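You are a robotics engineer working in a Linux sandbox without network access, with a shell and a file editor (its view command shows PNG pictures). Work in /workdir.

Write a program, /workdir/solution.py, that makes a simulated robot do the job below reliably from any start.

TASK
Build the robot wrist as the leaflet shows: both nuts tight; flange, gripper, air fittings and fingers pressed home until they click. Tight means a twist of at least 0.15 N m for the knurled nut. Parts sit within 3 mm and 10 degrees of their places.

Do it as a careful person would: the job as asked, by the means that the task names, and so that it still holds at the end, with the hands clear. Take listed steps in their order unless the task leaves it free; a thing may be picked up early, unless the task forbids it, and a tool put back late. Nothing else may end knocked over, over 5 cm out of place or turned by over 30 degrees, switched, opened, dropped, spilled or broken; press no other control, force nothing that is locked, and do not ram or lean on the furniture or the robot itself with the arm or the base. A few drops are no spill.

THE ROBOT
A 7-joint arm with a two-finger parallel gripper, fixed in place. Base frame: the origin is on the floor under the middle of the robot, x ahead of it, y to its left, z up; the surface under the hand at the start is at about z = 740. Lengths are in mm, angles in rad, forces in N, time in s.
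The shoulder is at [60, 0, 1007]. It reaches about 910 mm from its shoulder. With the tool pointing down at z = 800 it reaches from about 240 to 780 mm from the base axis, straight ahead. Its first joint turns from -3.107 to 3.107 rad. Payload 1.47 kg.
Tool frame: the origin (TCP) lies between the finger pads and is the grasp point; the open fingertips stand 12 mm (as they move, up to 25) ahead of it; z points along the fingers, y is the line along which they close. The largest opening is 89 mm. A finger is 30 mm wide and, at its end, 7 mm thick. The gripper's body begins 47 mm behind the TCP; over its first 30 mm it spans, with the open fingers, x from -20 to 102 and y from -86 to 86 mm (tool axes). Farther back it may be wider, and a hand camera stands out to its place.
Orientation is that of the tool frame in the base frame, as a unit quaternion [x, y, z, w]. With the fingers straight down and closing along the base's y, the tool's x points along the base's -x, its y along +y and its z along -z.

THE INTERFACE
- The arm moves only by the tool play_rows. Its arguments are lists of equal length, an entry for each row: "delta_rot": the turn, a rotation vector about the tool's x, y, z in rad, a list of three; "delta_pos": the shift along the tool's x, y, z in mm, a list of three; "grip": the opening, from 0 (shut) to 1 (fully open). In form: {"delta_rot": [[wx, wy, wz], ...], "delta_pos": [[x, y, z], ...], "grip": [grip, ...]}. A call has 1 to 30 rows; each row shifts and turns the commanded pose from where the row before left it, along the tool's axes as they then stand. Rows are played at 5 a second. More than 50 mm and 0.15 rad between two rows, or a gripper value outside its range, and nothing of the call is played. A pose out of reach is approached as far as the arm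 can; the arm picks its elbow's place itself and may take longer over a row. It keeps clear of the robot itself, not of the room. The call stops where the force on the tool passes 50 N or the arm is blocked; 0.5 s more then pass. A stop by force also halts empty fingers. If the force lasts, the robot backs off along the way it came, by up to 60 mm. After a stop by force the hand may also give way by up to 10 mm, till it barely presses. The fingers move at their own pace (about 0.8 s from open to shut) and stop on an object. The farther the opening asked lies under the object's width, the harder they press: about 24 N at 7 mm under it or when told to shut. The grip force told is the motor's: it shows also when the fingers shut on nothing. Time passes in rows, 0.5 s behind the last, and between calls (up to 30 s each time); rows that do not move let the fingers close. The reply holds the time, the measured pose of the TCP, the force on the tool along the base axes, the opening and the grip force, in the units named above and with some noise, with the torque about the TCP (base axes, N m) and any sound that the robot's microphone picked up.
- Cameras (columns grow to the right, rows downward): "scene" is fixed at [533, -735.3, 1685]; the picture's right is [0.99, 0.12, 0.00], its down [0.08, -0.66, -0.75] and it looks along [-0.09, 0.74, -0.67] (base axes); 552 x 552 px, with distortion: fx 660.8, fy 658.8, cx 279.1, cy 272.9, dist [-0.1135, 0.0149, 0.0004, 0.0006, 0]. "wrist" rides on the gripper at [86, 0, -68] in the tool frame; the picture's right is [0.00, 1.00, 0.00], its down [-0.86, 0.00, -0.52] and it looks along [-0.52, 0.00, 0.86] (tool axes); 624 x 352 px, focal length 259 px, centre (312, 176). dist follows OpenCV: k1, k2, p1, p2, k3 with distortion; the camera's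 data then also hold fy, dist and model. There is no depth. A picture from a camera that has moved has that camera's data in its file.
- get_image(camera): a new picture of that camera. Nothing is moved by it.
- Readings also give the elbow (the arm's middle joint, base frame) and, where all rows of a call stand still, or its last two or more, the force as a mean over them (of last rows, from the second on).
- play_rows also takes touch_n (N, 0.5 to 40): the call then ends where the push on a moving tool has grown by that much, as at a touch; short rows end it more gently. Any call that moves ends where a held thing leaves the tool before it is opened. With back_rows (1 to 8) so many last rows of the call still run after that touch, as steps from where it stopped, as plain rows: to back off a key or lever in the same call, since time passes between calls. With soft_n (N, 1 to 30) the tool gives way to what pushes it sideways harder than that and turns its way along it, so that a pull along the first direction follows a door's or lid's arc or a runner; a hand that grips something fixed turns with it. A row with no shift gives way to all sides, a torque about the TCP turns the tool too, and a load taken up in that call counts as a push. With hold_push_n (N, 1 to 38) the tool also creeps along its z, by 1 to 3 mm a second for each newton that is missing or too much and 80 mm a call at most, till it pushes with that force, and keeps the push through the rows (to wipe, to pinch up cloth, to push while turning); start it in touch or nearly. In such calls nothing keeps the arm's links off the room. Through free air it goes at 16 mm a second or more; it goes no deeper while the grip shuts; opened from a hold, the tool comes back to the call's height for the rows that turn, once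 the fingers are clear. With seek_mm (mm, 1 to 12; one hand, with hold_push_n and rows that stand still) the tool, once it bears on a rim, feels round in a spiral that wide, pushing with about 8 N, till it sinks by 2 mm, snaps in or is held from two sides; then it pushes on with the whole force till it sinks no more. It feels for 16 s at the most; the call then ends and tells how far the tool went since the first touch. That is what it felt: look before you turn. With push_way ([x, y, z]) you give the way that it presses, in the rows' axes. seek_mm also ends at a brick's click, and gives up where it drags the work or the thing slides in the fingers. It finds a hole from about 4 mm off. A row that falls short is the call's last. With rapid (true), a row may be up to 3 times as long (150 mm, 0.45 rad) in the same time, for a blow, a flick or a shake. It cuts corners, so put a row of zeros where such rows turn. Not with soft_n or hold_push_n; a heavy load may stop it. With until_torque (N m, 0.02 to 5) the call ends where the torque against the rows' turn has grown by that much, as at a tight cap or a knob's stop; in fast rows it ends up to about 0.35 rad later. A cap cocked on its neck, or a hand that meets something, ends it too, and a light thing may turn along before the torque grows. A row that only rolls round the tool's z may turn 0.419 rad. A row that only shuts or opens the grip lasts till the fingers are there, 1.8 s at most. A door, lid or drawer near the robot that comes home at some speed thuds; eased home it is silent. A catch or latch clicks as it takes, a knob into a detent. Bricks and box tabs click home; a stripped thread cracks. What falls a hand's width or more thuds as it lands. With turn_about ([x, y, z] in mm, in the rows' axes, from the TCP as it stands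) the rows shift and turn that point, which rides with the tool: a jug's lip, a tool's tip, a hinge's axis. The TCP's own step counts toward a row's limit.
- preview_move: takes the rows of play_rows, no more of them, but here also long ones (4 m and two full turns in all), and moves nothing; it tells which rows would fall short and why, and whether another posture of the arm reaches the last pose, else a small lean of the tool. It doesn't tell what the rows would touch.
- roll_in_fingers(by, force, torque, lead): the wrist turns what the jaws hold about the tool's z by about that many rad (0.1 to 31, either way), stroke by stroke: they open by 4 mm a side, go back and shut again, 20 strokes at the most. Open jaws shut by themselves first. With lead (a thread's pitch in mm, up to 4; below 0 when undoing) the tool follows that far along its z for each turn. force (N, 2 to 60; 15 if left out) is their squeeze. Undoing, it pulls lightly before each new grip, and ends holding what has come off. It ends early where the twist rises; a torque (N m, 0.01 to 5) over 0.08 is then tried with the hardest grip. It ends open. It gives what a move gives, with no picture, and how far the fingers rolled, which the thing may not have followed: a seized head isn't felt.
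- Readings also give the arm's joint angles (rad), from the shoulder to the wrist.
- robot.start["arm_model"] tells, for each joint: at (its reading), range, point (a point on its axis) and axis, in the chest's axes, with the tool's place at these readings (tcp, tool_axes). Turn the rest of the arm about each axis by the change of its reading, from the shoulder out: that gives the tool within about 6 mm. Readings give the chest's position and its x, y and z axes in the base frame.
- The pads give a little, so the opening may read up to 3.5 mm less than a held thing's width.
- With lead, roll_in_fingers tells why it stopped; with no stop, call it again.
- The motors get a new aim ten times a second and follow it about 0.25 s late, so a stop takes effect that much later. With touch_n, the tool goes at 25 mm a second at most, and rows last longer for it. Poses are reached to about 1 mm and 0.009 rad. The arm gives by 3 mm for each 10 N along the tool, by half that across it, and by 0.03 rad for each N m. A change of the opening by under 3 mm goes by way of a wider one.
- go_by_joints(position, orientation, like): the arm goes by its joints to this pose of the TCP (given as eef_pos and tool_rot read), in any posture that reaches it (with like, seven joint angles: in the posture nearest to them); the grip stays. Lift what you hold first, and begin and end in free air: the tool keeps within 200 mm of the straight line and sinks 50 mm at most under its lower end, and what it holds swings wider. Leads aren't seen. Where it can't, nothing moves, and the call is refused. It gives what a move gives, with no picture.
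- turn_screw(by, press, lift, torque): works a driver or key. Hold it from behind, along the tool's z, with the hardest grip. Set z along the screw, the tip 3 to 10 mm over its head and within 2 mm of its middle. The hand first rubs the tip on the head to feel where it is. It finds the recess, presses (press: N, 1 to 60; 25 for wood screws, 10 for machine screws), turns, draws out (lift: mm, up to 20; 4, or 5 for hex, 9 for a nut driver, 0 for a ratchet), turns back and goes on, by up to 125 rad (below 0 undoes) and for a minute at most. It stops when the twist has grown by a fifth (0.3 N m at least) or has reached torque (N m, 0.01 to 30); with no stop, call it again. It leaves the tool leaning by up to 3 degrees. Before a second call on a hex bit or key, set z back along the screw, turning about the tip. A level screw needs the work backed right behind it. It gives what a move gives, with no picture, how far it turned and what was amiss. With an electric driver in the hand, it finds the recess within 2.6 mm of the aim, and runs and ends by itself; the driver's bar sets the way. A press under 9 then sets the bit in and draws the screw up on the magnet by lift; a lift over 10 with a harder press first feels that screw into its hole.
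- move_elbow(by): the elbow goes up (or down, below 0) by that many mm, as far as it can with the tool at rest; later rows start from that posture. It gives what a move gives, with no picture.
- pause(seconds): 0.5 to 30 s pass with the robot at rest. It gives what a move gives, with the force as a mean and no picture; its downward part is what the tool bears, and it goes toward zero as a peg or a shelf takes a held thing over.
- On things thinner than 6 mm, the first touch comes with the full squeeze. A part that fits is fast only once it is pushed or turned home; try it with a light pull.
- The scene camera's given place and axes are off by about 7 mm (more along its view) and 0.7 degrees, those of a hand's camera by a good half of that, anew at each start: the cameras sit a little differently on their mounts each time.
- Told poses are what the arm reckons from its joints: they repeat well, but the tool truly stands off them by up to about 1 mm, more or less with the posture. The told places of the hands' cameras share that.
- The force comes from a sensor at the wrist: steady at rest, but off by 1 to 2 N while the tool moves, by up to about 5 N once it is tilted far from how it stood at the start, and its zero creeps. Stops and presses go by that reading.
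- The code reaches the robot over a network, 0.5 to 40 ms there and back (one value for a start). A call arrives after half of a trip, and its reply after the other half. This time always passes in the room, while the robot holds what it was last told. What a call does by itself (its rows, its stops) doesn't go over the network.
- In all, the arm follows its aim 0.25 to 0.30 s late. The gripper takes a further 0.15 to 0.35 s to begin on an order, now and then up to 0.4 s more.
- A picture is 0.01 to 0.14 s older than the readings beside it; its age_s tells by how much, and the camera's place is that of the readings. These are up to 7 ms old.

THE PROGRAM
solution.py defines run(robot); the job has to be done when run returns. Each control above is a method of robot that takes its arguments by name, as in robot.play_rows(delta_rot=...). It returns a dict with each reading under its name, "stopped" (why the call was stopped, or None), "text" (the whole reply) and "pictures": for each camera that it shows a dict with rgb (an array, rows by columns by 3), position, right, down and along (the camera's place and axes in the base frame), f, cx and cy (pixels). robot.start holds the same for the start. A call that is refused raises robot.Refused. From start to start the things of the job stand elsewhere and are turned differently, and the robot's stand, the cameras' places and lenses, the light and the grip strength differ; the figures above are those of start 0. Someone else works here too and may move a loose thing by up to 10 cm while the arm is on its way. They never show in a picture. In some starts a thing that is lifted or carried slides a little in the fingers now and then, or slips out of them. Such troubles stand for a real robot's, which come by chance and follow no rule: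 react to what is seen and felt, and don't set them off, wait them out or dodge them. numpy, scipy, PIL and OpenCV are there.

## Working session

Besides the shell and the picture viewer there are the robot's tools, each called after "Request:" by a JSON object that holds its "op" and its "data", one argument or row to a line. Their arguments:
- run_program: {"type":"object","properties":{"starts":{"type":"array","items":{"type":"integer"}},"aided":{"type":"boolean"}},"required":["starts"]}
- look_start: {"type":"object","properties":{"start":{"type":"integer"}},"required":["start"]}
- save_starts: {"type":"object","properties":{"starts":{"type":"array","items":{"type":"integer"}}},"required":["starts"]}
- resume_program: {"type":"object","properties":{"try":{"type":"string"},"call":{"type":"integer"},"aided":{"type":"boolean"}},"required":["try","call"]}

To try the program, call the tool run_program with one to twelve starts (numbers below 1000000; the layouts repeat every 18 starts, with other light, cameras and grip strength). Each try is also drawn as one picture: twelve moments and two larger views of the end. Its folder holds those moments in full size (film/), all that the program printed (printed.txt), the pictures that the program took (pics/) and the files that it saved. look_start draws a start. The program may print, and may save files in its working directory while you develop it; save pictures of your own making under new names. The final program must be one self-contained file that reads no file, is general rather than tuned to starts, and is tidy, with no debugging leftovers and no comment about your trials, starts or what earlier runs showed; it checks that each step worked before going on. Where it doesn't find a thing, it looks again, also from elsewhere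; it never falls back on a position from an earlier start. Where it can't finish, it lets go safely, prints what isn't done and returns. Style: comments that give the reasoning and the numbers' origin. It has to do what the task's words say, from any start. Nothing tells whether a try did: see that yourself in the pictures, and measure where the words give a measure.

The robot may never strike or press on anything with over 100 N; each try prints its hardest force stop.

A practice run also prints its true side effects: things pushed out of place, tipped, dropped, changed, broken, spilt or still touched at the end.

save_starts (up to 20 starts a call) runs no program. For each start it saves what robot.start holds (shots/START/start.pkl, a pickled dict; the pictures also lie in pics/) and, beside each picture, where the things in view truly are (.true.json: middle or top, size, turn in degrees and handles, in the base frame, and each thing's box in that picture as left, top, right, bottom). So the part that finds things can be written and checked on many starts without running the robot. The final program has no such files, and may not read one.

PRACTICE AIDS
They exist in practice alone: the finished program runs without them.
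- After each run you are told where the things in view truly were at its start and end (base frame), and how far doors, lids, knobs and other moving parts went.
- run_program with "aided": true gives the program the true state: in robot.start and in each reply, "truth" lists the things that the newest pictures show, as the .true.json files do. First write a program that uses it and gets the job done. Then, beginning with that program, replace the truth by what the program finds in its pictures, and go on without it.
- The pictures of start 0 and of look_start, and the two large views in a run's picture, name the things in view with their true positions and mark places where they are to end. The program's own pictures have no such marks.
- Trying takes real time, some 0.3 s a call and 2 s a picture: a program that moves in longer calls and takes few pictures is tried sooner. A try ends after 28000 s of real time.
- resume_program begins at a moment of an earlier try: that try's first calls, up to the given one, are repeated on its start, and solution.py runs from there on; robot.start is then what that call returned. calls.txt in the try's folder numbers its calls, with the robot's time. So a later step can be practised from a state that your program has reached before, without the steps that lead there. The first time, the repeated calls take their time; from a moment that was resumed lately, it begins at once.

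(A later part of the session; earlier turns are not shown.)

View /workdir/runs/035_start116/film.png

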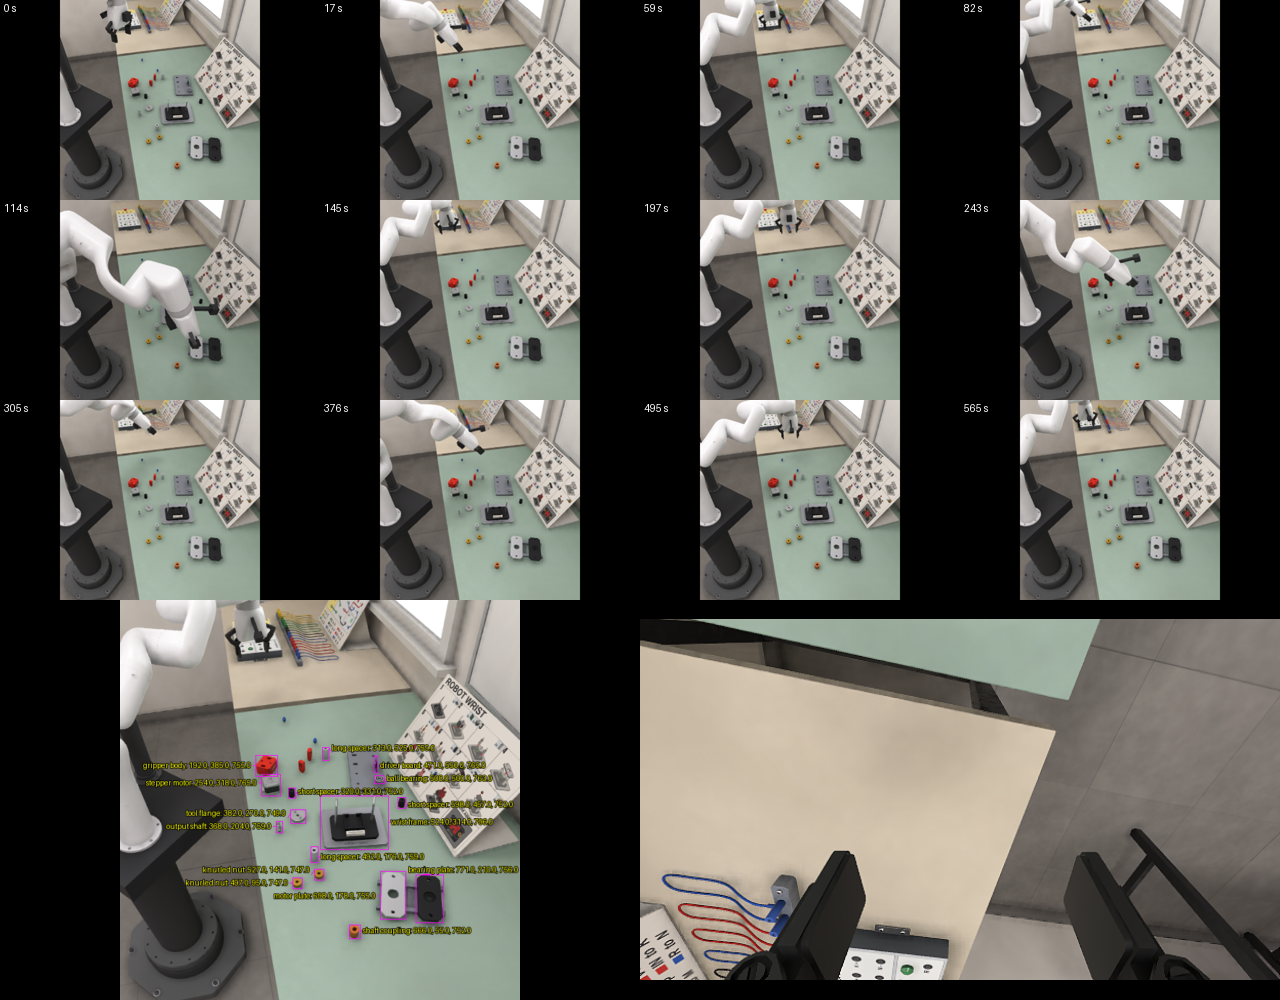

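View /workdir/runs/035_start118/film.png

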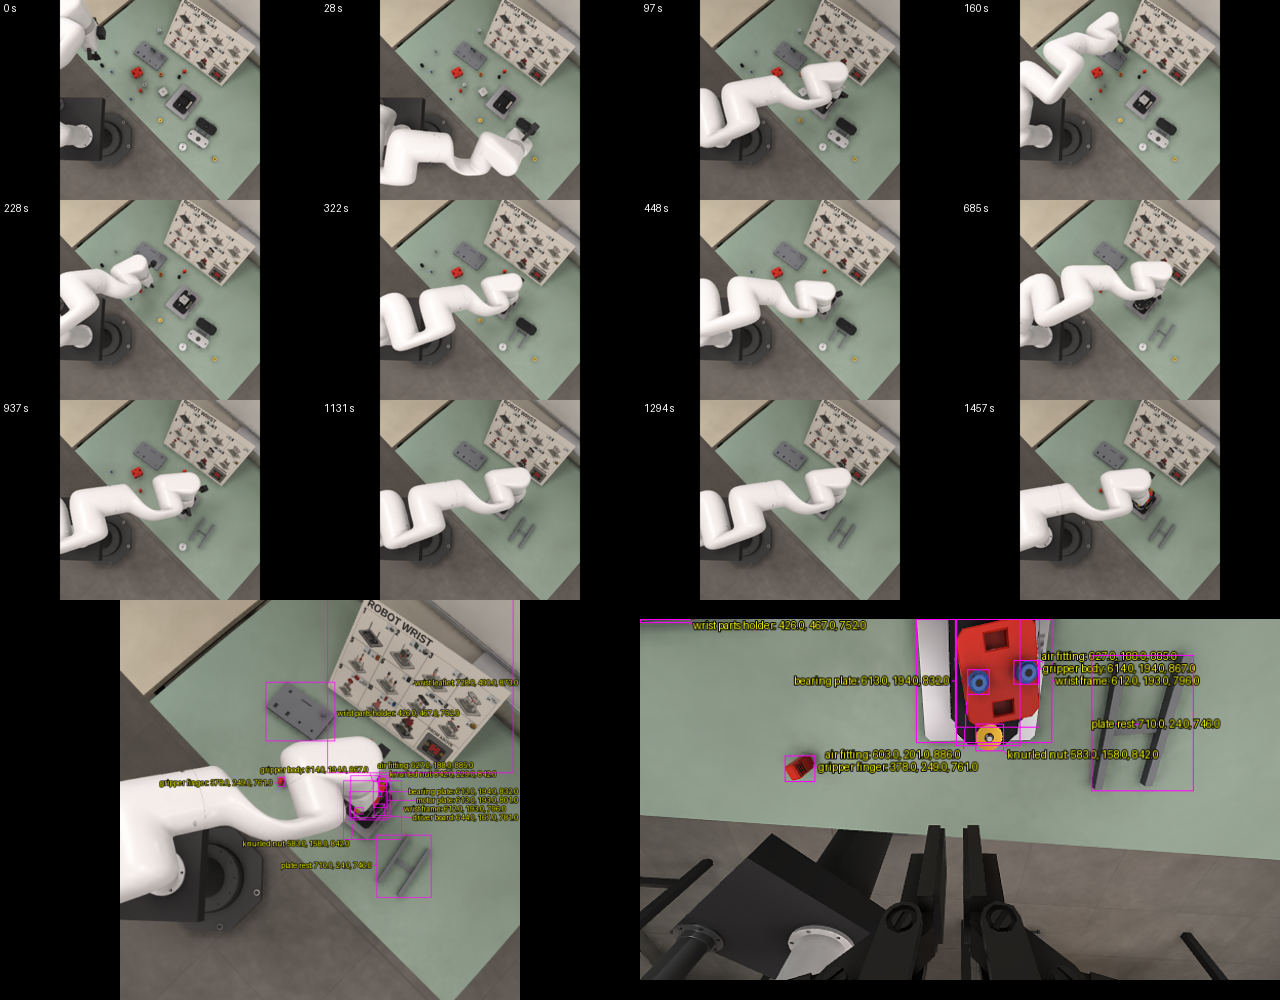

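```bash
cd /workdir && cat src/70_job.py | sed -n 1,400p
```

```text
# ----------------------------------------------------------------------------- the job

CAMERA = np.array([86.0, 0.0, -68.0])  # in the tool's axes, from the task
ATTEMPTS = 8
HEADWAY = 18.0  # mm that the fingers keep over the wrist as it stands
TOUCH = 4.0     # N; the force reading is off by up to 2 N while the tool moves
SEATED = 1.6    # mm over its seat; a part that is stuck at the mouth stands 5 or more over it
SURE, FAINT = 0.25, 0.14  # shares of a fallen part's outline; at a slant it gives about 0.2
TIGHT = 0.19    # N m: the task's 0.15 and a margin; the pads slip on a nut at about 0.24


class Job:
    def __init__(self, robot):
        self.arm = Arm(robot)
        self.mount = np.zeros(6)
        self.table = self.frame = self.holder = self.rest = self.leaflet = None
        self.overviews = []               # the scene camera's pictures, one for each survey
        self.views, self.sweeps = [], 0   # the last survey's pictures; surveys begun
        self.surveyed = False             # whether the table has been charted at all
        self.charted = False              # whether what is known of it can still be trusted
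        self.on_holder = dict(ON_HOLDER)
        self.loose, self.strays = [], []  # parts still to be fitted; what else is in the way
        self.refuted = []                 # what a close look did not find
        self.righted = set()              # names of the parts that had to be stood up again
        self.mishap = None                # the tool's pose when a part last slipped from it
        self.bumps = []                   # points at which the fingers may have met something
        self.built = []                   # fitted parts, posed in the frame's axes
        self.offered = False              # whether the next one may be at its seat already
        self.twist = 0.0                  # how far the play of its keys has let the flange turn
        self.held = self.grip = None      # the part in the hand, and the tool in its axes

    # -- what is where

    def look(self):
        picture = self.arm.robot.get_image(camera="wrist")["pictures"]["wrist"]
        return View(picture, self.arm, self.mount)

    def stack(self):
        return [Thing(part.name, self.frame.pose @ part.pose) for part in self.built]

    def others(self, but=None):
        things = [self.frame, self.holder, self.rest, self.leaflet] + self.stack()
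        return [thing for thing in things + self.loose + self.strays if thing is not but]

    def obstacles(self, but=None):
        tops = lids(solids_of([self.frame, self.holder]), but.pose[2, 3] if but else TABLE)
        return np.vstack([skin(solids_of(self.others(but)))] + tops + self.bumps)

    def in_hand(self):
        return self.held and Thing(self.held.name, self.arm.tool @ inv(self.grip), self.held.kind)

    # -- getting about

    def aloft(self, tool, margin=HEADWAY):
        """The pose raised till hand and load pass so far over the wrist as it stands."""
        top = max([TABLE + ROD_TOP] + [solid[:, 2].max() for solid in solids_of(self.stack())])
        points = [(-15, 0, 25), (15, 0, 25), (104, 0, -47)]
        if self.held:
            points += list(apply(inv(self.grip), np.vstack(self.held.kind.solids)) + [0, 0, HANG - HEADWAY])
        return within_reach(shifted(tool, z=max(0, top + margin - apply(tool, points)[:, 2].min())))

    def cruising(self, tool):
        """A pose near that one from which the arm may swing: high, nearly upright and drawn in.

        A swing can sink by 50 mm, and the hand needs 110 mm to roll before the leaflet.
        """
        lean = np.clip(lean_of(tool), -20 * DEG, 20 * DEG)
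        tool = self.aloft(pointing_down(*tool[:3, 3], yaw_of(tool), lean), 65)
        points = skin(solids_of([self.leaflet]))
        high = points[points[:, 2] > tool[2, 3] - 110]
        limit = np.hypot(*(high[:, :2] - SHOULDER[:2]).T).min(initial=2000) - 110
        excess, b = max(0, np.hypot(*(tool[:2, 3] - SHOULDER[:2])) - limit), bearing_of(tool)
        return shifted(tool, -excess * np.cos(b), -excess * np.sin(b))

    def rise(self):
        aim, up = self.arm.aim, self.aloft(self.arm.aim)
        self.arm.move(within_reach(shifted(aim, z=min(50, up[2, 3] - aim[2, 3]))), up, self.cruising(up))

    def travel(self, tool):
        """Up, over and down to the pose."""
        over = self.aloft(tool)
        self.rise()
        self.arm.swing(self.cruising(over))
        self.arm.move(over, within_reach(shifted(tool, z=min(40, over[2, 3] - tool[2, 3]))), tool)

    def glide(self, tool):
        """Low over the table to the pose, at the 0.1 m/s or so at which a dropped part stays near."""
        arm, outline = self.arm, hand_outline([self.arm.opening, self.arm.grip])
        if self.held:
            outline = np.vstack([outline, apply(inv(self.grip), skin(self.held.kind.solids))])
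        route = low_route(arm.aim, tool, outline, self.obstacles(), self.table)
        lifted = at_height(arm.aim, min(route[0][2, 3], arm.aim[2, 3] + 30))
        log("      route", len(route), np.array([T[2, 3] - TABLE for T in route]).round().astype(int)[::3])
        arm.move(within_reach(lifted), *route, tool, halts=0)

    def freed(self, tool):
        """The pose, raised till the open hand has room there."""
        points = self.obstacles()
        while clearance(within_reach(tool), [OPEN], points) < 12 and tool[2, 3] < 1050:
            tool = shifted(tool, z=10)
        return within_reach(tool)

    def vantage(self, thing, like):
        """A pose, turned like the given one, with the camera almost straight over a thing."""
        lean = lean_of(like)
        points = np.vstack(thing.solids())
        tool = like.copy()
        tool[2, 3] = points[:, 2].max() + 38 + 15 * abs(np.sin(lean))
        eye = apply(tool, CAMERA)
        # Straight down is at the picture's upper edge, so the camera stands a little beyond.
        out = pose(yaw=yaw_of(like))[:2, 0]
        beyond = 14 + np.ptp(points[:, :2] @ out) / 2 - (eye[2] - points[:, 2].max()) * np.sin(lean)
        tool[:2, 3] += points[:, :2].mean(0) + out * beyond - eye[:2]
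        return self.freed(tool)

    def look_round(self, spot, height):
        """Pictures of a spot from four sides, with the open hand so high over it."""
        self.arm.grip, views = OPEN, []
        for roll in np.radians([135, 45, -45, -135]) * np.copysign(1, roll_of(self.arm.aim)):
            tool = pointing_down(*spot[:2, 3], TABLE + height, bearing_of(spot) - roll)
            self.travel(self.freed(tool))
            views.append(self.look())
        return views

    # -- the survey

    def sweep(self):
        """Pictures along the table, by turns of its front and of its back, anew each time.

        From 330 mm up the camera sees 450 mm across the table and 800 along it.
        """
        arm, front = self.arm, self.table.front
        self.rise()
        arm.grip = 0
        places = np.linspace(-1, 1, 11) * (self.table.length / 2 - 180) + (0, 40, -40)[self.sweeps % 3]
        if apply(inv(front), arm.aim[:3, 3])[1] > 0:
            places = places[::-1]
        self.sweeps += 1
        views = []
        for k, y in enumerate(places, self.sweeps):
            x, lean = ((270, 42), (180, 31))[k % 2]
            tool = pointing_down(0, 0, 0, yaw_of(front), lean * DEG)
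            tool[:3, 3] = apply(front, [x, y, 330]) - apply(tool, CAMERA)
            tool = self.aloft(tool)
            arm.swing(tool if views else self.cruising(tool))
            arm.move(tool)
            views.append(self.look())
        return views

    def calibrate(self, views):
        chart = Chart(views, self.table).trim()
        self.find_leaflet(chart)
        frame = chart.find_large("frame")
        if not frame:
            raise Trouble("the wrist frame is not in sight")
        mount, share = calibrate(self.look_round(frame.pose, ROD_TOP + 45), views, frame.pose)
        log("mount", mount[:3], mount[3:] / DEG, share)
        if share < 0.55:
            raise Trouble("the pictures of the wrist frame don't agree")
        self.mount = mount

    def find_leaflet(self, chart):
        self.leaflet = chart.find_leaflet() or self.leaflet
        if self.leaflet:
            chart.account_for(self.leaflet.solids(), 16)
        elif self.sweeps < 3:
            raise Trouble("the leaflet, which the hand must miss, is not in sight")

    def find_base(self, chart, name, load):
        """The frame or the holder, with the load on it taken out of the chart."""
        thing = chart.find_large(name)
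        if thing:
            thing.pose, share = settle(self.views, thing.kind, thing.pose, load)
            log("   settled", thing.pose, share)
        if not thing or share < 0.4:
            raise Trouble(f"the {name} is not in sight")
        chart.account_for(thing.solids() + [apply(thing.pose, s) for s in solids_of(load)], 12)
        return thing

    def find_plates(self, chart, names):
        """The plates lie side by side on a rest, 81 mm apart, unless one has been moved."""
        plates = [plate for plate in map(chart.find_large, names) if plate]
        if len(plates) == 2 and abs(apart(plates[0].pose, plates[1].pose) - 81) < 8:
            a, b = (plate.pose[:2, 3] for plate in plates)
            self.rest = Thing("plate rest", pose(*(a + b) / 2, TABLE, np.arctan2(*(a - b)[::-1]) + np.pi / 2))
        for plate in plates:
            plate.moved = any(old.name == plate.name for old in self.refuted)
            if self.rest and apart(plate.pose, self.rest.pose) > 70:
                plate.pose[2, 3] = TABLE
        chart.account_for(solids_of(plates + [self.rest]), 12)
        return plates

    def survey(self):
        """Finds everything on the table anew."""
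        self.overviews.append(self.arm.robot.get_image(camera="scene")["pictures"]["scene"])
        self.table = find_table(self.overviews)
        self.views = self.sweep()
        if not self.mount.any():
            self.calibrate(self.views)
        self.take_stock()
        missing = [step[0] for step in STEPS[len(self.built) + self.offered:]]
        for name in sorted(set(missing)):
            if missing.count(name) > sum(thing.name == name for thing in self.loose):
                self.search_for(name)

    def search_for(self, name):
        """Looks closely for a part that the survey has missed.

        It is sought round where it fell, if it did, on and beside the large things, and
        along the table's front edge, where the survey sees it against the floor.
        """
        spots = [thing.pose for thing in (self.frame, self.holder, self.rest) if thing]
        spots += [self.table.front @ pose(40, y) for y in (-110, 110, -330, 330)]
        if self.mishap is not None:
            spots = [self.mishap] + sorted(spots, key=lambda T: apart(T, self.mishap))
        doubted = [thing for thing in self.refuted if thing.name == name and thing.moved]
        things = [thing for thing in self.others() if thing not in self.strays] + doubted
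        known = solids_of(things) + holes_of(things)
        best = (FAINT, None)
        for spot in spots:
            views = self.look_round(spot, ROD_TOP + 45)
            views += sorted(self.views, key=lambda view: apart(view.camera, spot))[:5]
            share, thing = find_stray(name, views, spot[:3, 3], 120, known)
            log_examined(self, thing, views, spot, known, "searched")
            best = max(best, (share, thing), key=lambda pair: pair[0])
            if share > SURE:
                break
        thing = best[1]
        if thing:
            thing.moved = True
            self.strays = [stray for stray in self.strays if apart(stray.pose, thing.pose) > 30]
            self.loose.append(thing)

    def take_stock(self):
        chart = Chart(self.views, self.table).trim()
        self.find_leaflet(chart)
        self.frame = self.find_base(chart, "frame", self.built)
        waiting = [Thing(*item) for item in self.on_holder.items()]
        self.holder = self.find_base(chart, "holder", waiting)
        names = [step[0] for step in STEPS[len(self.built):] if step[0] not in self.on_holder]
        plates = self.find_plates(chart, [name for name in PLATES if name in names])
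        before = [thing for thing in self.loose
                  if not (thing.moved or thing.kind.fall or thing in self.refuted)]
        small, self.strays = chart.find_small([name for name in names if name not in PLATES],
                                              before if self.surveyed else None, self.refuted)
        for new in small if self.surveyed else ():
            new.moved = not any(old.name == new.name and apart(old.pose, new.pose) < 8 for old in before)
        self.loose = plates + small + [Thing(t.name, self.holder.pose @ t.pose) for t in waiting]
        self.surveyed = self.charted = True
        log_stock(self, chart)

    # -- picking

    def choose_grip(self, thing, seat=None):
        """The tool's pose on the thing, and whether it suits the seat; None if there is no room."""
        points = self.obstacles(but=thing)
        for goal in (seat, None):
            grip = best_grip(thing, goal, points)
            if grip is not None:
                return thing.pose @ grip, goal is seat
        return thing.pose @ grip_on(thing, bearing_of(thing.pose) - yaw_of(thing.pose)), None

    def look_at(self, thing, like, sides=()):
        """A picture from over the thing, and one from each place so far ahead and aside."""
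        self.arm.grip = OPEN
        tool = self.vantage(thing, like)
        self.travel(tool)
        views = [self.look()]
        for ahead, aside in sides:
            self.glide(self.freed(shifted(tool, *pose(yaw=yaw_of(tool))[:2, :2] @ [ahead, aside])))
            views.append(self.look())
        # The survey places things to 2 or 3 mm, which is too rough in a tight spot.
        for other in self.loose:
            if other is not thing and not other.moved and apart(other.pose, thing.pose) < 70:
                found, share = locate(views[0], other.kind, other.pose, 5, 12 * DEG)
                if share > 0.7:
                    other.pose = found
        return views

    def refute(self, thing, why):
        """A part isn't where it was taken to be. Once may mean that the holder has been moved."""
        if any(old.name == thing.name for old in self.refuted):
            self.on_holder.pop(thing.name, None)
        self.refuted.append(thing)
        raise Trouble(why)

    def inspect(self, thing, like, first):
        """Finds a standing part's exact pose in a close picture."""
        kind, motor, shaft = thing.kind, thing.name == "stepper motor", thing.name == "output shaft"
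        # The survey tells how the long things lie; a key's turn shows only from near.
        known = thing.name in PLATES or thing.name in self.on_holder or not first
        sides = [(10, 40), (10, -40)] if motor and not known else [(0, 20)] if shaft else []
        views = self.look_at(thing, like, sides)
        swing = 8 * DEG if known else np.pi / (4 if motor else 2)
        found, share = locate(views[0], kind, thing.pose, 9, swing)
        log("   seen", inv(thing.pose) @ found, share)
        if share < 0.5:
            self.refute(thing, "it doesn't stand where it stood")
        thing.pose = (face_flats if shaft else face_plug)(views, found) if sides else found
        show(views[0], kind, thing.pose)

    def examine(self, thing):
        """Finds out, from its outline seen from three sides, how a part has come to rest.

        True if it is free on the table. On or against something it may rest at any slant.
        """
        if apply(inv(self.table.front), thing.pose[:3, 3])[0] < 45:
            views = self.look_round(thing.pose, 90)  # only from outside is there table behind it
        else:
            views = self.look_at(thing, self.choose_grip(thing)[0], [(65, 60), (65, -60)])
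        known = solids_of(self.others(but=thing)) + holes_of(self.others(but=thing))
        share, found = find_stray(thing.name, views, thing.pose[:3, 3], 25, known)
        log_examined(self, found, views, thing.pose, known, "examined")
        if share < (SURE if thing.ground == TABLE else FAINT):
            self.refute(thing, "it is not where it was")
        if thing.name == "driver board" and found.kind.lies:
            # Its outline is the same end for end. From the back it is taken to lie as it was laid.
            wrong = upside_down(views, found.pose @ found.kind.stance)
            if wrong or wrong is None and found.pose[:2, 0] @ thing.pose[:2, 0] < 0:
                found.pose = found.pose @ pose(yaw=np.pi)
        thing.pose, thing.kind, thing.ground, thing.moved = found.pose, found.kind, found.ground, False
        gap = KDTree(self.obstacles(but=thing)).query(skin(thing.solids()))[0].min()
        return thing.ground == TABLE and gap > 4

    def pick(self, thing, seat, turn_known=False):
        """Looks closely at a standing part and grips it. True if that grip suits the seat."""
        # Looked at with the hand turned as for the grip, the camera's errors are the same
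        # here and at the seat, and cancel.
        kind, tool = thing.kind, self.choose_grip(thing, seat)[0]
        for first in (not turn_known, False):
            self.inspect(thing, tool, first)
            like, (tool, suits) = tool, self.choose_grip(thing, seat)
            if np.linalg.norm(rotvec_of(inv(like) @ tool)) < 35 * DEG:
                break
        if suits is None:
            raise Trouble("there is no room to grip it")
        self.take(thing, tool, None if suits else min(kind.width, kind.length or OPEN))
        if suits and kind.length:  # the pads have squared it
            self.grip = pose(yaw=-wrap(yaw_of(self.grip), np.pi / 2)) @ self.grip
        return suits

    def fetch(self, thing, seat, turn_known=False):
        """Grips a part for its seat, after setting it down nearer if it takes that."""
        if not self.pick(thing, seat, turn_known):
            self.stow()
            if not self.pick(thing, seat):
                raise Trouble("no grip on it suits its seat")

    def come_down(self, tool, thing, span):
        """Brings the open fingers down around a part that is so wide."""
        arm, points = self.arm, self.obstacles(but=thing)
        arm.grip = min(OPEN, span + next((gape for gape in GAPES if clearance(
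            shifted(tool, z=3), [span + gape], points) > 4.5), GAPES[-1]))
        log("   grip: lean", lean_of(tool) / DEG, tilt_of(tool) / DEG, "roll", roll_of(tool) / DEG, "gape", arm.grip - span, "room", clearance(tool, (span, arm.grip), points))
        tips = apply(tool, hand_points([arm.grip]))[:, 2].min()
        self.glide(within_reach(shifted(tool, z=np.vstack(thing.solids())[:, 2].max() + 8 - tips)))
        if arm.feel(TOUCH, (tool, 3)) and arm.missed(tool) > 1.5:
            self.bumps.append(apply(arm.tool, [(0, side * (arm.grip / 2 + 8), 25) for side in SIDES]))
            raise Trouble("the fingers met something on their way down")

    def take(self, thing, tool, least=None, most=None, slack=2):
        """Grips a thing. Its size between the pads is known, or in that range. They centre it."""
        arm, span = self.arm, thing.kind.span(inv(thing.pose) @ tool)
        least, most = least or span, most or span
        self.come_down(tool, thing, most)
        if thing.kind.lies:
            # A lying part is low, so the fingers feel for the ground and stay just over it.
            arm.feel(TOUCH, (shifted(tool, z=-4), 0.7))
            log("   ground", arm.tool[:3, 3] - tool[:3, 3], arm.force)
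            arm.move(at_height(tool, arm.tool[2, 3] + 1))
        arm.fingers(0)
        log("   gripped", arm.opening, arm.reply["grasp_force"], arm.force, inv(tool) @ arm.tool)
        # The pads give by up to 3.5 mm.
        if not max(0.6, least - 3.5) < arm.opening < most + slack:
            self.refute(thing, f"the fingers shut to {arm.opening} mm")
        part = inv(arm.tool) @ thing.pose
        part[1, 3] -= apply(part, [0, 0, thing.kind.height / 2])[1]
        self.held, self.grip, self.mishap = thing, inv(part), None
        self.loose = [other for other in self.loose if other is not thing]
        self.on_holder.pop(thing.name, None)

    def holding(self):
        """Shut on nothing, the fingers read 0."""
        return self.held is not None and self.arm.opening > 0.6

    def release(self, by=LET_GO):
        self.held = None
        self.arm.fingers(self.arm.opening + by)

    # -- setting down, and righting what has fallen

    def free_place(self, stance, to_right=False):
        """The held part's pose on the nearest bare piece of table with room for the hand.

        The stance is the part's pose in axes whose x leads about away from the robot. If
        the part is to be raised from there, there must be ample room for that too.
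        """
        points, opening = self.obstacles(), min(OPEN, self.arm.opening + GAPES[0])
        best = (np.inf, None)
        for place in sorted(free_places(self.table), key=lambda T: apart(T, self.arm.aim)):
```

```bash
cd /workdir && cat src/50_survey.py
```

```text
# ------------------------------------------------------------------- surveying the table

BORDER = 30   # the scene camera's errors move the table's outline by up to this much
# The way in which a colour differs from the table's, in the plane of log(R/G), log(B/G).
HUES = {"grey": 45, "red": -3, "orange": -36, "yellow": -68, "blue": 115, "green": -150}


@dataclass
class Table:
    front: np.ndarray  # the middle of its front edge: x leads across it, y along it
    depth: float
    length: float


def find_table(pictures):
    """The rectangle round the green in the scene camera's pictures.

    The arm hides some of it in each picture, and cuts the rest into pieces.
    """
    greenness = 0
    for picture in pictures:
        r, g, b = cv2.split(np.log(cv2.GaussianBlur(np.float32(picture["rgb"]), (0, 0), 1) + 12))
        greenness = np.maximum(greenness, (g - (r + b) / 2) * (g > np.maximum(r, b)) * (g > 4))
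    green = cv2.morphologyEx(np.uint8(greenness > 0.06), cv2.MORPH_OPEN, np.ones((7, 7)))
    if green.mean() < 0.03:
        raise Trouble("the table is not in sight")
    _, labels, stats, _ = cv2.connectedComponentsWithStats(green)
    # The table's greenness is about 0.12; a colour cast brings the walls to 0.07 in places.
    pieces = [k for k in range(1, len(stats)) if stats[k, cv2.CC_STAT_AREA] > 0.005 * green.sum()
              and np.median(greenness[labels == k]) > 0.75 * np.median(greenness[green > 0])]
    pixels = np.argwhere(np.isin(labels, pieces))[:, ::-1]
    lens = np.array([[picture["f"], 0, picture["cx"]],
                     [0, picture.get("fy", picture["f"]), picture["cy"]], [0, 0, 1]])
    xy = cv2.undistortPoints(cv2.convexHull(np.float32(pixels)), lens,
                             np.array(picture.get("dist", [0] * 5), float))[:, 0]
    rays = np.c_[xy, np.ones(len(xy))] @ [picture["right"], picture["down"], picture["along"]]
    eye = np.array(picture["position"])
    points = eye + rays * (TABLE - eye[2]) / rays[:, 2:]
    middle, sides, angle = cv2.minAreaRect(np.float32(points[:, :2]))
    T = pose(*middle, TABLE, angle * DEG + (np.pi / 2 if sides[0] > sides[1] else 0))
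    if apply(inv(T), SHOULDER)[0] > 0:
        T = T @ pose(yaw=np.pi)
    return Table(T @ pose(-min(sides) / 2), min(sides), max(sides))


def near(image, mask, blur=15):
    """The image's mean over the mask's pixels round each pixel."""
    blurred = [cv2.GaussianBlur(np.float32(i), (0, 0), blur) for i in (image * mask, mask)]
    return (blurred[0] + 0.02 * np.median(image[mask])) / (blurred[1] + 0.02)


def off_table(view):
    """How each pixel's two hue values and brightness differ from the bare table's near it.

    The table is a pale but very even green. The second result marks where it is
    overexposed to white, like bare metal. None if there is too little table.
    """
    rgb = cv2.GaussianBlur(view.rgb.astype(np.float32), (0, 0), 0.7)
    r, g, b = cv2.split(np.log(rgb + 12))
    greenness, clipped, least = g - (r + b) / 2, rgb[..., 1] > 251, rgb.min(2)
    greenish = (greenness > 0.06) & (g > 4.3) & ~clipped
    if greenish.mean() < 0.003:
        return None
    # The table's green clips first; what it would have been follows from red and blue.
    pale = clipped & (rgb[..., 1] > np.maximum(rgb[..., 0], rgb[..., 2]) + 2)
    g = np.where(pale, np.maximum(g, (r + b) / 2 + np.median(greenness[greenish])), g)
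    tones = cv2.merge([np.float32(tone) for tone in (r - g, b - g, (r + g + b) / 3)])
    tones -= np.median(tones[greenish], 0)
    bare = (np.abs(tones) < [0.05, 0.05, 0.35]).all(2)
    glare = (least > 243) & (near(least, bare | (least > 243), 35) > 241)
    return cv2.merge([tone - near(tone, mask)
                      for tone, mask in zip(cv2.split(tones), (bare, bare, bare | glare))]), glare


def off_tops(view, tones, solids):
    """The tones, taken against each top's own on the broad tops of the solids.

    The second result marks what else the solids hide, with 3 mm of their shade.
    """
    labels = np.zeros(tones.shape[:2], int)
    for k, solid in enumerate(sorted(solids, key=lambda solid: solid[:, 2].max()), 1):
        scale = view.focal / np.linalg.norm(solid.mean(0) - view.camera[:3, 3])
        labels[view.paint([solid], int(1 + 3 * scale)) > 0] = -1
        if broad_top(solid) is not None:
            labels[cv2.erode(view.paint([broad_top(solid)]), np.ones((5, 5))) > 0] = k
    labels[view.cover() > 0] = -1
    tones = tones.copy()
    for k in np.unique(labels[labels > 0]):
        x, y, width, height = cv2.boundingRect(np.uint8(labels == k))
        top, face = labels[y:y + height, x:x + width] == k, tones[y:y + height, x:x + width]
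        usual = np.median(face[top], 0)
        # Metal mirrors the room, so its brightness is followed from place to place.
        for limit in (0.6, 0.3, 0.15):
            even = top & (np.abs(face - usual) < [0.1, 0.1, limit]).all(2)
            if even.any():
                usual = cv2.merge([near(tone, even) for tone in cv2.split(face)])
        grain = np.median(np.abs(face - usual)[top], 0)  # greatest on black
        face[top] = (face - usual)[top] / np.maximum(1, grain / 0.012)
    return tones, labels < 0


def crop(image, corner, size):
    """A square cut from the image, filled up with zeros beyond its border."""
    return cv2.warpAffine(image, np.c_[np.eye(2), -corner], (size, size), flags=cv2.INTER_NEAREST)


@dataclass
class Layer:
    """One picture laid onto the table's surface."""
    eye: np.ndarray
    tones: np.ndarray   # against the bare table's
    filled: np.ndarray  # 0 for bare table, 1 for a thing
    open: np.ndarray    # 1 where the picture tells something that is not yet explained
    glare: np.ndarray = None

    def evidence(self, colour):
        """For each cell: 1 for that colour, 0 for another or none, -1 for bare table."""
        a, b, light = cv2.split(self.tones)
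        size, dark = np.hypot(a, b), np.clip((-0.45 - light) / 0.4, 0, 1)
        if colour in ("any", "black"):
            match = dark * (size < 0.25) if colour == "black" else 1.0
        else:
            off = np.abs(wrap(np.arctan2(b, a) - HUES[colour] * DEG)) / DEG
            match = ((size < 0.25) * (1 - 0.5 * dark) if colour == "grey"
                     else np.clip((28 - off) / 16, 0, 1) * (size > 0.1))
        return np.float32((self.filled * match - (1 - self.filled)) * self.open)


class Chart:
    """Pictures from several places, laid onto the table's surface.

    In each layer a thing shows as the shadow that it would cast from the camera. It
    stands where these shadows overlap, and their lengths tell its height. The broad tops
    of known solids count as bare, like the table, and can take its place.
    """

    def __init__(self, views, table, grain=2.0, known=()):
        self.grain = grain  # mm to a cell
        self.level = table.front[2, 3]
        self.axes = table.front @ pose(-BORDER, -table.length / 2 - BORDER)
        self.size = tuple(int((side + 2 * BORDER) / self.grain) for side in (table.depth, table.length))
        floor = self.place(np.dstack(np.meshgrid(*map(np.arange, self.size))))
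        self.layers = []
        for view in views:
            tones, glare = off_table(view) or (None, None)
            if tones is None:
                continue
            odd, hidden = off_tops(view, tones, known)
            pixels = np.clip(view.project(floor), -10, 1000)
            tones, odd = (sample(image, pixels, cv2.INTER_LINEAR) for image in (tones, odd))
            seen, glare = (sample(np.uint8(mask), pixels, cv2.INTER_NEAREST) > 0 for mask in (~hidden, glare))
            # Bare metal differs from the table by 0.15 in hue. Where it mirrors the table
            # it is only darker, by some 0.25; soft shade reaches 0.1.
            hue, shade = np.hypot(odd[..., 0], odd[..., 1]), np.abs(odd[..., 2]) - 0.07
            filled = np.minimum(1, np.hypot(hue / 0.09, np.maximum(0, shade) / 0.18))
            eye = view.camera[:3, 3]
            self.layers.append(Layer(eye, tones, filled, np.uint8(seen & ~glare), seen & glare))
        if not self.layers:
            raise Trouble("the table is not in sight")

    def trim(self):
        """Takes out what lies beyond the table's edge."""
        inner = np.zeros(self.size[::-1])  # where glare can only be the table's
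        inset = int(2.5 * BORDER / self.grain)
        inner[inset:-inset, inset:-inset] = 1
        votes = sum(layer.glare * inner + layer.open * np.sign(0.4 - layer.filled) for layer in self.layers)
        bare = cv2.morphologyEx(np.uint8(votes > 0), cv2.MORPH_OPEN, np.ones((9, 9)))
        if not bare.any():
            raise Trouble("the table is not in sight")
        top = cv2.fillConvexPoly(0 * bare, cv2.convexHull(cv2.findNonZero(bare)), 1)
        top = cv2.erode(top, np.ones((7, 7)))
        self.top = top  # dev
        for layer in self.layers:
            layer.open &= top
        return self

    def cell(self, points):
        return apply(inv(self.axes), points)[..., :2] / self.grain

    def place(self, cells):
        return self.axes[:3, 3] + np.asarray(cells, float) * self.grain @ self.axes[:3, :2].T

    def lifted(self, layer, image, height):
        """An image of the layer as it would be had it been laid onto a plane so high."""
        scale = 1 - height / (layer.eye[2] - self.level)
        lift = np.c_[scale * np.eye(2), (1 - scale) * self.cell(layer.eye)]
        return cv2.warpAffine(np.float32(image), lift, self.size)

    def taken(self, height=7.0):
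        """Cells at that height that all pictures show filled by something not yet explained."""
        total, count, least = 0, 0, 1
        for layer in self.layers:
            filled = self.lifted(layer, layer.filled, height)
            seen = self.lifted(layer, layer.open, height) > 0.5
            total, count = total + filled * seen, count + seen
            least = np.minimum(least, filled + 1 - seen)
        return np.uint8((total > 0.5 * count) & (least > 0.2))

    def shadow(self, layer, solids, corner, size):
        eye, mask = layer.eye, np.zeros(size[::-1], np.uint8)
        for solid in solids:
            cast = eye + (solid - eye) * (self.level - eye[2]) / np.minimum(solid[:, 2:] - eye[2], -30)
            hull = cv2.convexHull(np.float32(self.cell(cast) - corner))
            cv2.fillConvexPoly(mask, np.int32(np.round(hull * 16)), 1, shift=4)
        return mask

    def account_for(self, solids, margin):
        """Takes what the solids hide out of the chart, and their shade within the margin."""
        solids = [np.vstack([solid, solid * [1, 1, 0] + [0, 0, self.level]]) for solid in solids]
        ring = cv2.getStructuringElement(cv2.MORPH_ELLIPSE, (2 * int(margin / self.grain) + 1,) * 2)
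        for layer in self.layers:
            layer.open &= 1 - cv2.dilate(self.shadow(layer, solids, 0, self.size), ring)

    def find_flat(self, colour, height, outline, yaws, around=None):
        """Where a large level face of that colour lies, with bare table around it if given.

        Gives the pose on the table, and the share of the face that the pictures bear out.
        """
        total = sum(self.lifted(layer, layer.evidence(colour), height) for layer in self.layers)
        count = sum(self.lifted(layer, layer.open, height) for layer in self.layers)
        evidence = total / np.maximum(count, 1)
        half = int(np.linalg.norm(outline if around is None else around, axis=1).max() / self.grain) + 1
        best = (-np.inf, None)
        for yaw in yaws:
            template = np.zeros((2 * half + 1,) * 2, np.float32)
            for polygon, value in ((around, -1), (outline, 1)):
                if polygon is not None:
                    corners = polygon @ pose(yaw=yaw)[:2, :2].T / self.grain + half
                    cv2.fillConvexPoly(template, np.int32(np.round(corners * 16)), value, shift=4)
            gains = cv2.filter2D(evidence, -1, template, borderType=cv2.BORDER_CONSTANT)
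            _, gain, _, at = cv2.minMaxLoc(gains / np.abs(template).sum())
            if gain > best[0]:
                best = (gain, self.axes @ pose(at[0] * self.grain, at[1] * self.grain, 0, yaw))
        return best[1], best[0]

    def find_large(self, name):
        """The frame, the holder or a plate, by the top of its first solid; None if it isn't there."""
        kind = KINDS[name]
        face = np.split(kind.solids[0], 2)[1]
        T, share = self.find_flat(kind.colour, kind.rests + face[0, 2], face[:, :2],
                                  np.arange(0, 180, 3) * DEG)
        log("   large", name, T, share)
        return Thing(name, T @ pose(z=kind.rests)) if share > 0.3 else None

    def find_leaflet(self):
        """The leaflet, by its foot: a long straight edge with bare table before it."""
        T, share = self.find_flat("any", 0, slab(40, 420, x=20), np.arange(-60, 60, 1.5) * DEG,
                                  around=slab(44, 430, x=2))
        log("   leaflet", T, share)
        return Thing("leaflet", T) if share > 0.5 else None

    def match(self, name, kind, spot, radius):
        """Where near the spot a thing of that kind explains the pictures best.

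        Gives the evidence that it covers, how sure that is (0 to 1), and the thing. It is
        sure where three pictures or more show its shape filled and bare table round it.
        """
        slack, half = int(radius / self.grain) + 1, int((kind.radius + 1.3 * kind.height) / self.grain) + 2
        middle = np.round(self.cell(spot))
        corner, span = middle - half - slack, 2 * (half + slack) + 1
        layers = [Layer(layer.eye, *(crop(i, corner, span) for i in (layer.tones, layer.filled, layer.open)))
                  for layer in self.layers]
        layers = [(layer, layer.evidence(kind.colour)) for layer in layers if layer.open.any()]
        count = int(2 * np.pi * kind.radius / (2.5 * self.grain) / kind.turns) if kind.turns else 1
        best = (-np.inf, None)
        for yaw in np.arange(count) * 2 * np.pi / count / max(kind.turns, 1):
            thing = Thing(name, pose(*self.place(middle), yaw), kind)
            solids, gains = thing.solids(), np.zeros((2 * slack + 1,) * 2, np.float32)
            for layer, evidence in layers:
                mask = self.shadow(layer, solids, middle - half, (2 * half + 1,) * 2)
                gains += cv2.matchTemplate(evidence, np.float32(mask), cv2.TM_CCORR)
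            _, gain, _, at = cv2.minMaxLoc(gains)
            if gain > best[0]:
                best = (gain, Thing(name, pose(*self.place(middle + at - slack), yaw), kind))
        gain, thing = best
        area, whole, ring, clear = 0, [], 1, 0
        for layer, _ in layers:
            mask = self.shadow(layer, thing.solids(), corner, (span, span))
            seen = (mask & layer.open).sum()
            if seen:
                around = cv2.dilate(mask, np.ones((11, 11))) > cv2.dilate(mask, np.ones((5, 5)))
                area, ring = area + seen, ring + around.sum()
                clear += ((1 - layer.filled) * layer.open)[around].sum()
                whole.append(mask.sum())
        share = gain / max(area, 2.5 * np.median(whole)) if whole else 0.0
        return gain, share * (0.4 + 0.6 * clear / ring), thing

    def find_small(self, names, before, refuted):
        """Explains what is left on the table by the named things, the thickest patch first.

        Gives the things that it found, and the best guesses at the patches left over.
        What stood there before comes first, and what a close look has refuted last.
        Only where nothing stood before, and not in the first survey, can a thing lie fallen.
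        """
        candidates, guesses = [], []
        for patch in range(len(names) + 20):
            depth = cv2.distanceTransform(self.taken(), cv2.DIST_L2, 5) * self.grain
            _, thickness, _, cell = cv2.minMaxLoc(depth)
            if thickness < 3:
                break
            spot, matches = self.place(cell), []
            known = [old.name for old in before or () if apart(old.pose, pose(*spot)) < 12]
            for name in sorted(set(names)):
                kind = KINDS[name]
                size = np.abs(np.vstack(kind.solids)[:, :2]).max()
                if 0.5 * thickness < size < 6 * thickness:
                    matches += [self.match(name, stance, spot, 8 + 0.8 * size)
                                for stance in ([kind] if known or before is None else kind.stances)]
            matches = [(gain * share, share, thing) for gain, share, thing in matches if share > 0.18]
            if matches:
                most, surety, thing = max(matches, key=lambda m: m[0])
                for worth, share, t in matches:
                    doubts = sum(old.name == t.name and apart(old.pose, t.pose) < 12 for old in refuted)
                    trust = (2 if t.name in known else 1) / (1 + 1.5 * doubts)
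                    candidates.append((trust * share * worth / most, patch, t))
                if surety > 0.4:
                    guesses.append((patch, thing))
                self.account_for(thing.solids(), 12 if thickness > 20 else 6)
            self.account_for([prism(disc(thickness, *spot[:2]), TABLE, TABLE + 7)], 4)
        names, found = list(names), {}
        for score, patch, thing in sorted(candidates, key=lambda t: -t[0]):
            if thing.name in names and patch not in found and score > 0.1:
                thing.share = score  # dev
                found[patch] = thing
                names.remove(thing.name)
        return list(found.values()), [thing for patch, thing in guesses if patch not in found]


def find_stray(name, views, spot, reach, known):
    """How and where a part rests within reach of a spot: on the table or on a known solid.

    Gives how sure that is, and the part.
    """
    matches, side = [], 2 * reach + 70
    levels = levels_near(spot, reach, known) | {TABLE + KINDS[name].rests * (name in PLATES)}
    for level in levels:
        middle = pose(*spot[:2], level)
        chart = Chart(views, Table(middle @ pose(-side / 2), side, side), side / 200, known).trim()
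        for kind in KINDS[name].stances:
            gain, share, thing = chart.match(name, kind, middle[:3, 3], reach)
            thing.ground = level
            if level in levels_near(thing.pose[:2, 3], kind.radius, known) or name in PLATES:
                matches.append((gain, share, thing))
    find_stray.matches = matches  # dev
    if KINDS[name].colour == "grey":
        share, thing = find_standing(name, views[:4], spot, reach, known)
        if share > 0.65:  # other things' edges reach about 0.45
            return share, thing
    return max(matches, key=lambda match: match[0], default=(0, 0, None))[1:]


def find_standing(name, views, spot, reach, known):
    """The same for an upright part on a known solid, by its edges: grey hardly shows on grey."""
    kind, best = KINDS[name], (0, None)
    covers = [view.cover([solid for solid in known if broad_top(solid) is None]) for view in views]
    for level in levels_near(spot, reach, known) - {TABLE}:
        for view, cover in zip(views[:2], covers):
            T = search(view, kind, pose(*spot[:2], level), reach, [0], cover)
            T = locate(view, kind, T, 3, np.pi / 2)[0]
            x, share = fit(views, covers, kind, lambda x: T @ pose(*x), (3, 3, 1, 0.1))
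            if share > best[0] and level in levels_near(T[:2, 3], kind.radius, known):
                best = (share, Thing(name, T @ pose(*x), kind, level))
    return best
```

```bash
cd /workdir && cat src/30_arm.py src/10_base.py
```

```text
# ----------------------------------------------------------------------------- the arm

OPEN = 89.0
SHOULDER = np.array([60.0, 0.0, 1007.0])
# From robot.start["arm_model"]: shoulder to elbow, elbow to wrist, and the wrist's place
# beside the tool's axis and behind the TCP.
UPPER_ARM, FOREARM, WRIST_ASIDE, WRIST_BEHIND = 297.7, 351.2, 76.0, 247.0
WRIST_SIZE = 60.0  # a ball round the wrist that holds its housing
ROLL_LIMIT, BEND_LIMIT = 2.9, -1.4  # the last joint ends at 3.05, the one before at -1.66


def tip_length(opening):
    """How far the fingertips stand ahead of the TCP: they swing on links 54 mm long."""
    return 25.25 - 54.3 + np.sqrt(54.3 ** 2 - ((opening - 19) / 2) ** 2)


def spare_reach(tool):
    """By how much the arm could still stretch in this pose; below 0 it is out of reach."""
    x, y, z = apply(inv(tool), SHOULDER)
    return UPPER_ARM + FOREARM - np.hypot(np.hypot(x, y) - WRIST_ASIDE, z + WRIST_BEHIND)


def bearing_of(T):
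    return np.arctan2(T[1, 3] - SHOULDER[1], T[0, 3] - SHOULDER[0])


def roll_of(tool):
    """About the last joint's angle: 0 with the camera facing away from the robot."""
    return wrap(bearing_of(tool) - yaw_of(tool))


def course_of(tool):
    """The pose as numbers between which the hand can go without passing its last joint's stop."""
    return np.r_[tool[:3, 3], roll_of(tool), lean_of(tool), tilt_of(tool)]


def on_course(x, y, z, roll, lean, tilt):
    return within_reach(pointing_down(x, y, z, bearing_of(pose(x, y)) - roll, lean, tilt))


def within_reach(tool):
    """The pose, drawn in toward the robot till the elbow keeps a slight bend."""
    b = bearing_of(tool)
    while spare_reach(tool) < 4:
        tool = shifted(tool, -2 * np.cos(b), -2 * np.sin(b))
    return tool


def wrist_of(tool):
    """Where the wrist is with the whole arm in one upright plane, and the tool's lean in it."""
    out = pose(yaw=bearing_of(tool))[:3, 0]
    lean = np.arcsin(tool[:3, 2] @ out)
    aside = np.cos(lean) * out + [0, 0, np.sin(lean)]
    return tool[:3, 3] - WRIST_BEHIND * tool[:3, 2] - WRIST_ASIDE * aside, lean


def elbow_up(tool):
    """Joint angles near the pose, with the elbow far from the things on the table."""
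    b, (wrist, lean) = bearing_of(tool), wrist_of(tool)
    wrist = apply(pose(yaw=-b), wrist - SHOULDER)
    d = min(np.linalg.norm(wrist), UPPER_ARM + FOREARM - 0.1)
    rise = np.arccos((UPPER_ARM ** 2 + d ** 2 - FOREARM ** 2) / (2 * UPPER_ARM * d))
    bend = np.arccos((d ** 2 - UPPER_ARM ** 2 - FOREARM ** 2) / (2 * UPPER_ARM * FOREARM))
    # The elbow's offsets turn the two links by 0.177 and 0.223 rad against their joints.
    q2 = np.arctan2(wrist[0], wrist[2]) - rise - 0.177
    q4 = bend + 0.4
    return [b, q2, 0.0, q4, 0.0, np.pi - lean - q2 - q4, roll_of(tool)]


class Arm:
    """Moves the tool to absolute poses.

    Rows count from the commanded pose, not from the measured one, so that is kept here:
    aiming from the measured pose would add the last move's error to the next.
    """

    def __init__(self, robot):
        self.robot = robot
        self.latched = 0  # catches heard to snap shut, less those heard to pop open
        self.read(robot.start)
        self.aim = self.tool.copy()
        self.grip = OPEN

    def read(self, reply):
        self.reply = reply
        self.tool = turn(Rotation.from_quat(reply["tool_rot"]).as_rotvec())
        self.tool[:3, 3] = reply["eef_pos"]
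        self.opening = reply["opening"]
        self.force = np.array(reply.get("mean force", reply["force"]), float)
        heard = str(reply.get("heard", ""))
        self.latched += heard.count("snap") - heard.count("pop")
        return reply["stopped"]

    def call(self, control, **arguments):
        """A control that moves the tool by itself; rows go on from where it ends."""
        stopped = self.read(getattr(self.robot, control)(**arguments))
        self.aim = self.tool.copy()
        return stopped

    def play(self, poses, **options):
        """Plays one row to each pose and returns why the arm stopped, if it did."""
        for first in range(0, len(poses), 30):
            path = [self.aim] + list(poses[first:first + 30])
            rows = [inv(a) @ b for a, b in zip(path, path[1:])]
            stopped = self.read(self.robot.play_rows(
                delta_rot=[rotvec_of(row).tolist() for row in rows],
                delta_pos=[row[:3, 3].tolist() for row in rows],
                grip=[self.grip / OPEN] * len(rows), **options))
            self.aim = path[-1].copy()
            if stopped and "row's line" in stopped:
                way = path[-1][:3, 3] - path[0][:3, 3]
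                way /= np.linalg.norm(way) + 1e-9
                self.aim[:3, 3] += way * (way @ (self.tool[:3, 3] - self.aim[:3, 3]))
            elif stopped or "hold_push_n" in options or "soft_n" in options:
                self.aim = self.tool.copy()
            if stopped:
                return stopped
        return None

    def line(self, start, end, step):
        shift, spin = end[:3, 3] - start[:3, 3], rotvec_of(inv(start) @ end)
        count = int(max(np.linalg.norm(shift) / step, np.linalg.norm(spin) / 0.12)) + 1
        return [shifted(start @ turn(spin * k / count), *(shift * k / count))
                for k in range(1, count + 1)]

    def move(self, *corners, step=30, halts=1):
        """Straight through free air by way of the corners, with so many still rows at each."""
        path, start = [], self.aim
        for corner in corners:
            path += self.line(start, corner, step) + [corner] * halts
            start = corner
        stopped = self.play(path)
        if not stopped and self.missed(start) > 1.5:
            self.aim = self.tool.copy()
            stopped = self.play(self.line(self.aim, start, step) + [start])
        if stopped or self.missed(start) > 3.5:
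            self.aim = self.tool.copy()
            raise Trouble("the arm stopped on its way: " + (stopped or "it fell short"))

    def missed(self, tool):
        return np.linalg.norm(self.tool[:3, 3] - tool[:3, 3])

    def feel(self, force, *legs):
        """Along the legs till the push has grown by that force. True if it has.

        A leg is a pose and the length of a row on the way to it. The arm stops a good
        row late, so short rows make a soft touch.
        """
        path, start = [], self.aim
        for end, step in legs:
            path += self.line(start, end, step)
            start = end
        return bool(self.play(path + [start], touch_n=force))

    def swing(self, tool):
        """A long move high over the table, ending with the elbow up."""
        try:
            stopped = self.call("go_by_joints", position=tool[:3, 3].tolist(),
                                orientation=Rotation.from_matrix(tool[:3, :3]).as_quat().tolist(),
                                like=[float(q) for q in elbow_up(tool)])
        except self.robot.Refused as why:
            log("REFUSED", tool, why)
            way = np.linspace(course_of(self.aim), course_of(tool), 5)[1:-1]
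            return self.move(*(on_course(*point) for point in way), tool, halts=0)
        if stopped:
            raise Trouble("the arm stopped on its way: " + stopped)
        self.aim = tool.copy()

    def fingers(self, opening):
        self.grip = float(np.clip(opening, 0, OPEN))
        self.play([self.aim])


"""Builds the robot wrist of the leaflet.

The wrist camera surveys the table and is then calibrated on the wrist frame. Each part
in turn is looked at closely, gripped, felt into its place and checked there, by the
height at which it stopped, by its click and by a new picture. When a step goes wrong the
table is surveyed anew, and a part that has fallen is picked up and stood upright again.

Lengths are in mm and angles in rad. Poses are 4 x 4 matrices in the base frame.
"""
import itertools
import re
from dataclasses import dataclass

import cv2
import numpy as np
from scipy.spatial import KDTree
from scipy.spatial.transform import Rotation

TABLE = 740.0  # height of the work surface, from the task
DEG = np.pi / 180


class Trouble(Exception):
    """A step did not go as planned. The text says what was seen or felt."""


# ---------------------------------------------------------------------------- geometry

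def pose(x=0.0, y=0.0, z=0.0, yaw=0.0):
    c, s = np.cos(yaw), np.sin(yaw)
    return np.array([[c, -s, 0, x], [s, c, 0, y], [0, 0, 1, z], [0, 0, 0, 1.0]])


def turn(rotvec):
    T = np.eye(4)
    T[:3, :3] = cv2.Rodrigues(np.asarray(rotvec, float))[0]
    return T


def inv(T):
    out = np.eye(4)
    out[:3, :3] = T[:3, :3].T
    out[:3, 3] = -T[:3, :3].T @ T[:3, 3]
    return out


def apply(T, points):
    return np.asarray(points, float) @ T[:3, :3].T + T[:3, 3]


def shifted(T, x=0.0, y=0.0, z=0.0):
    """The pose moved along the base's axes."""
    return pose(x, y, z) @ T


def yaw_of(T):
    return np.arctan2(T[1, 0], T[0, 0])


def lean_of(tool):
    return np.arcsin(tool[2, 0])


def tilt_of(tool):
    return np.arctan2(-tool[2, 1], -tool[2, 2])


def at_height(T, z):
    return shifted(T, z=z - T[2, 3])


def wrap(angle, period=2 * np.pi):
    return (angle + period / 2) % period - period / 2


def rotvec_of(T):
    return Rotation.from_matrix(T[:3, :3]).as_rotvec()


def apart(A, B):
    """Distance of two poses, seen from above."""
    return float(np.hypot(*(A[:2, 3] - B[:2, 3])))


def pointing_down(x, y, z, yaw, lean=0.0, tilt=0.0):
    """A tool pose: its x (the camera's side) along yaw, its fingers leaning that way.

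    The tilt is about that x; it sets one finger lower than the other.
    """
    return pose(x, y, z, yaw) @ np.diag([1.0, -1, -1, 1]) @ turn([0, lean, 0]) @ turn([tilt, 0, 0])


def disc(radius, x=0.0, y=0.0):
    a = np.arange(32) * np.pi / 16
    return np.c_[x + radius * np.cos(a), y + radius * np.sin(a)]


def slab(length, width, corner=0.0, x=0.0, y=0.0):
    """A rectangle with cut corners."""
    a, b, c = length / 2, width / 2, corner
    half = [(a, c - b), (a, b - c), (a - c, b), (c - a, b)] if c else [(a, -b), (a, b)]
    return np.vstack([half, -np.array(half)]) + [x, y]


def key(radius, flat):
    """A round section with two flats, which face along y."""
    a = np.arcsin(flat / radius) * np.array([-1, -1 / 3, 1 / 3, 1])
    half = radius * np.c_[np.cos(a), np.sin(a)]
    return np.vstack([half, -half])


def along_loop(corners, step):
    """Evenly spaced samples of a closed polygon; a row is a point and its tangent."""
    sides = np.roll(corners, -1, 0) - corners
    lengths = np.linalg.norm(sides, axis=1) + 1e-9
    ends = np.cumsum(lengths)
    count = max(12, 2 * int(ends[-1] / step / 2))
    s = (np.arange(count) + 0.5) * ends[-1] / count
    i = np.searchsorted(ends, s)
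    tangents = sides[i] / lengths[i, None]
    return np.c_[corners[i] + tangents * (s - ends[i] + lengths[i])[:, None], tangents]


def rim(outline, z, step=1.5):
    return along_loop(np.c_[outline, np.full(len(outline), z)], step)


def prism(outline, low, high):
    return np.vstack([np.c_[outline, np.full(len(outline), z)] for z in (low, high)])
```

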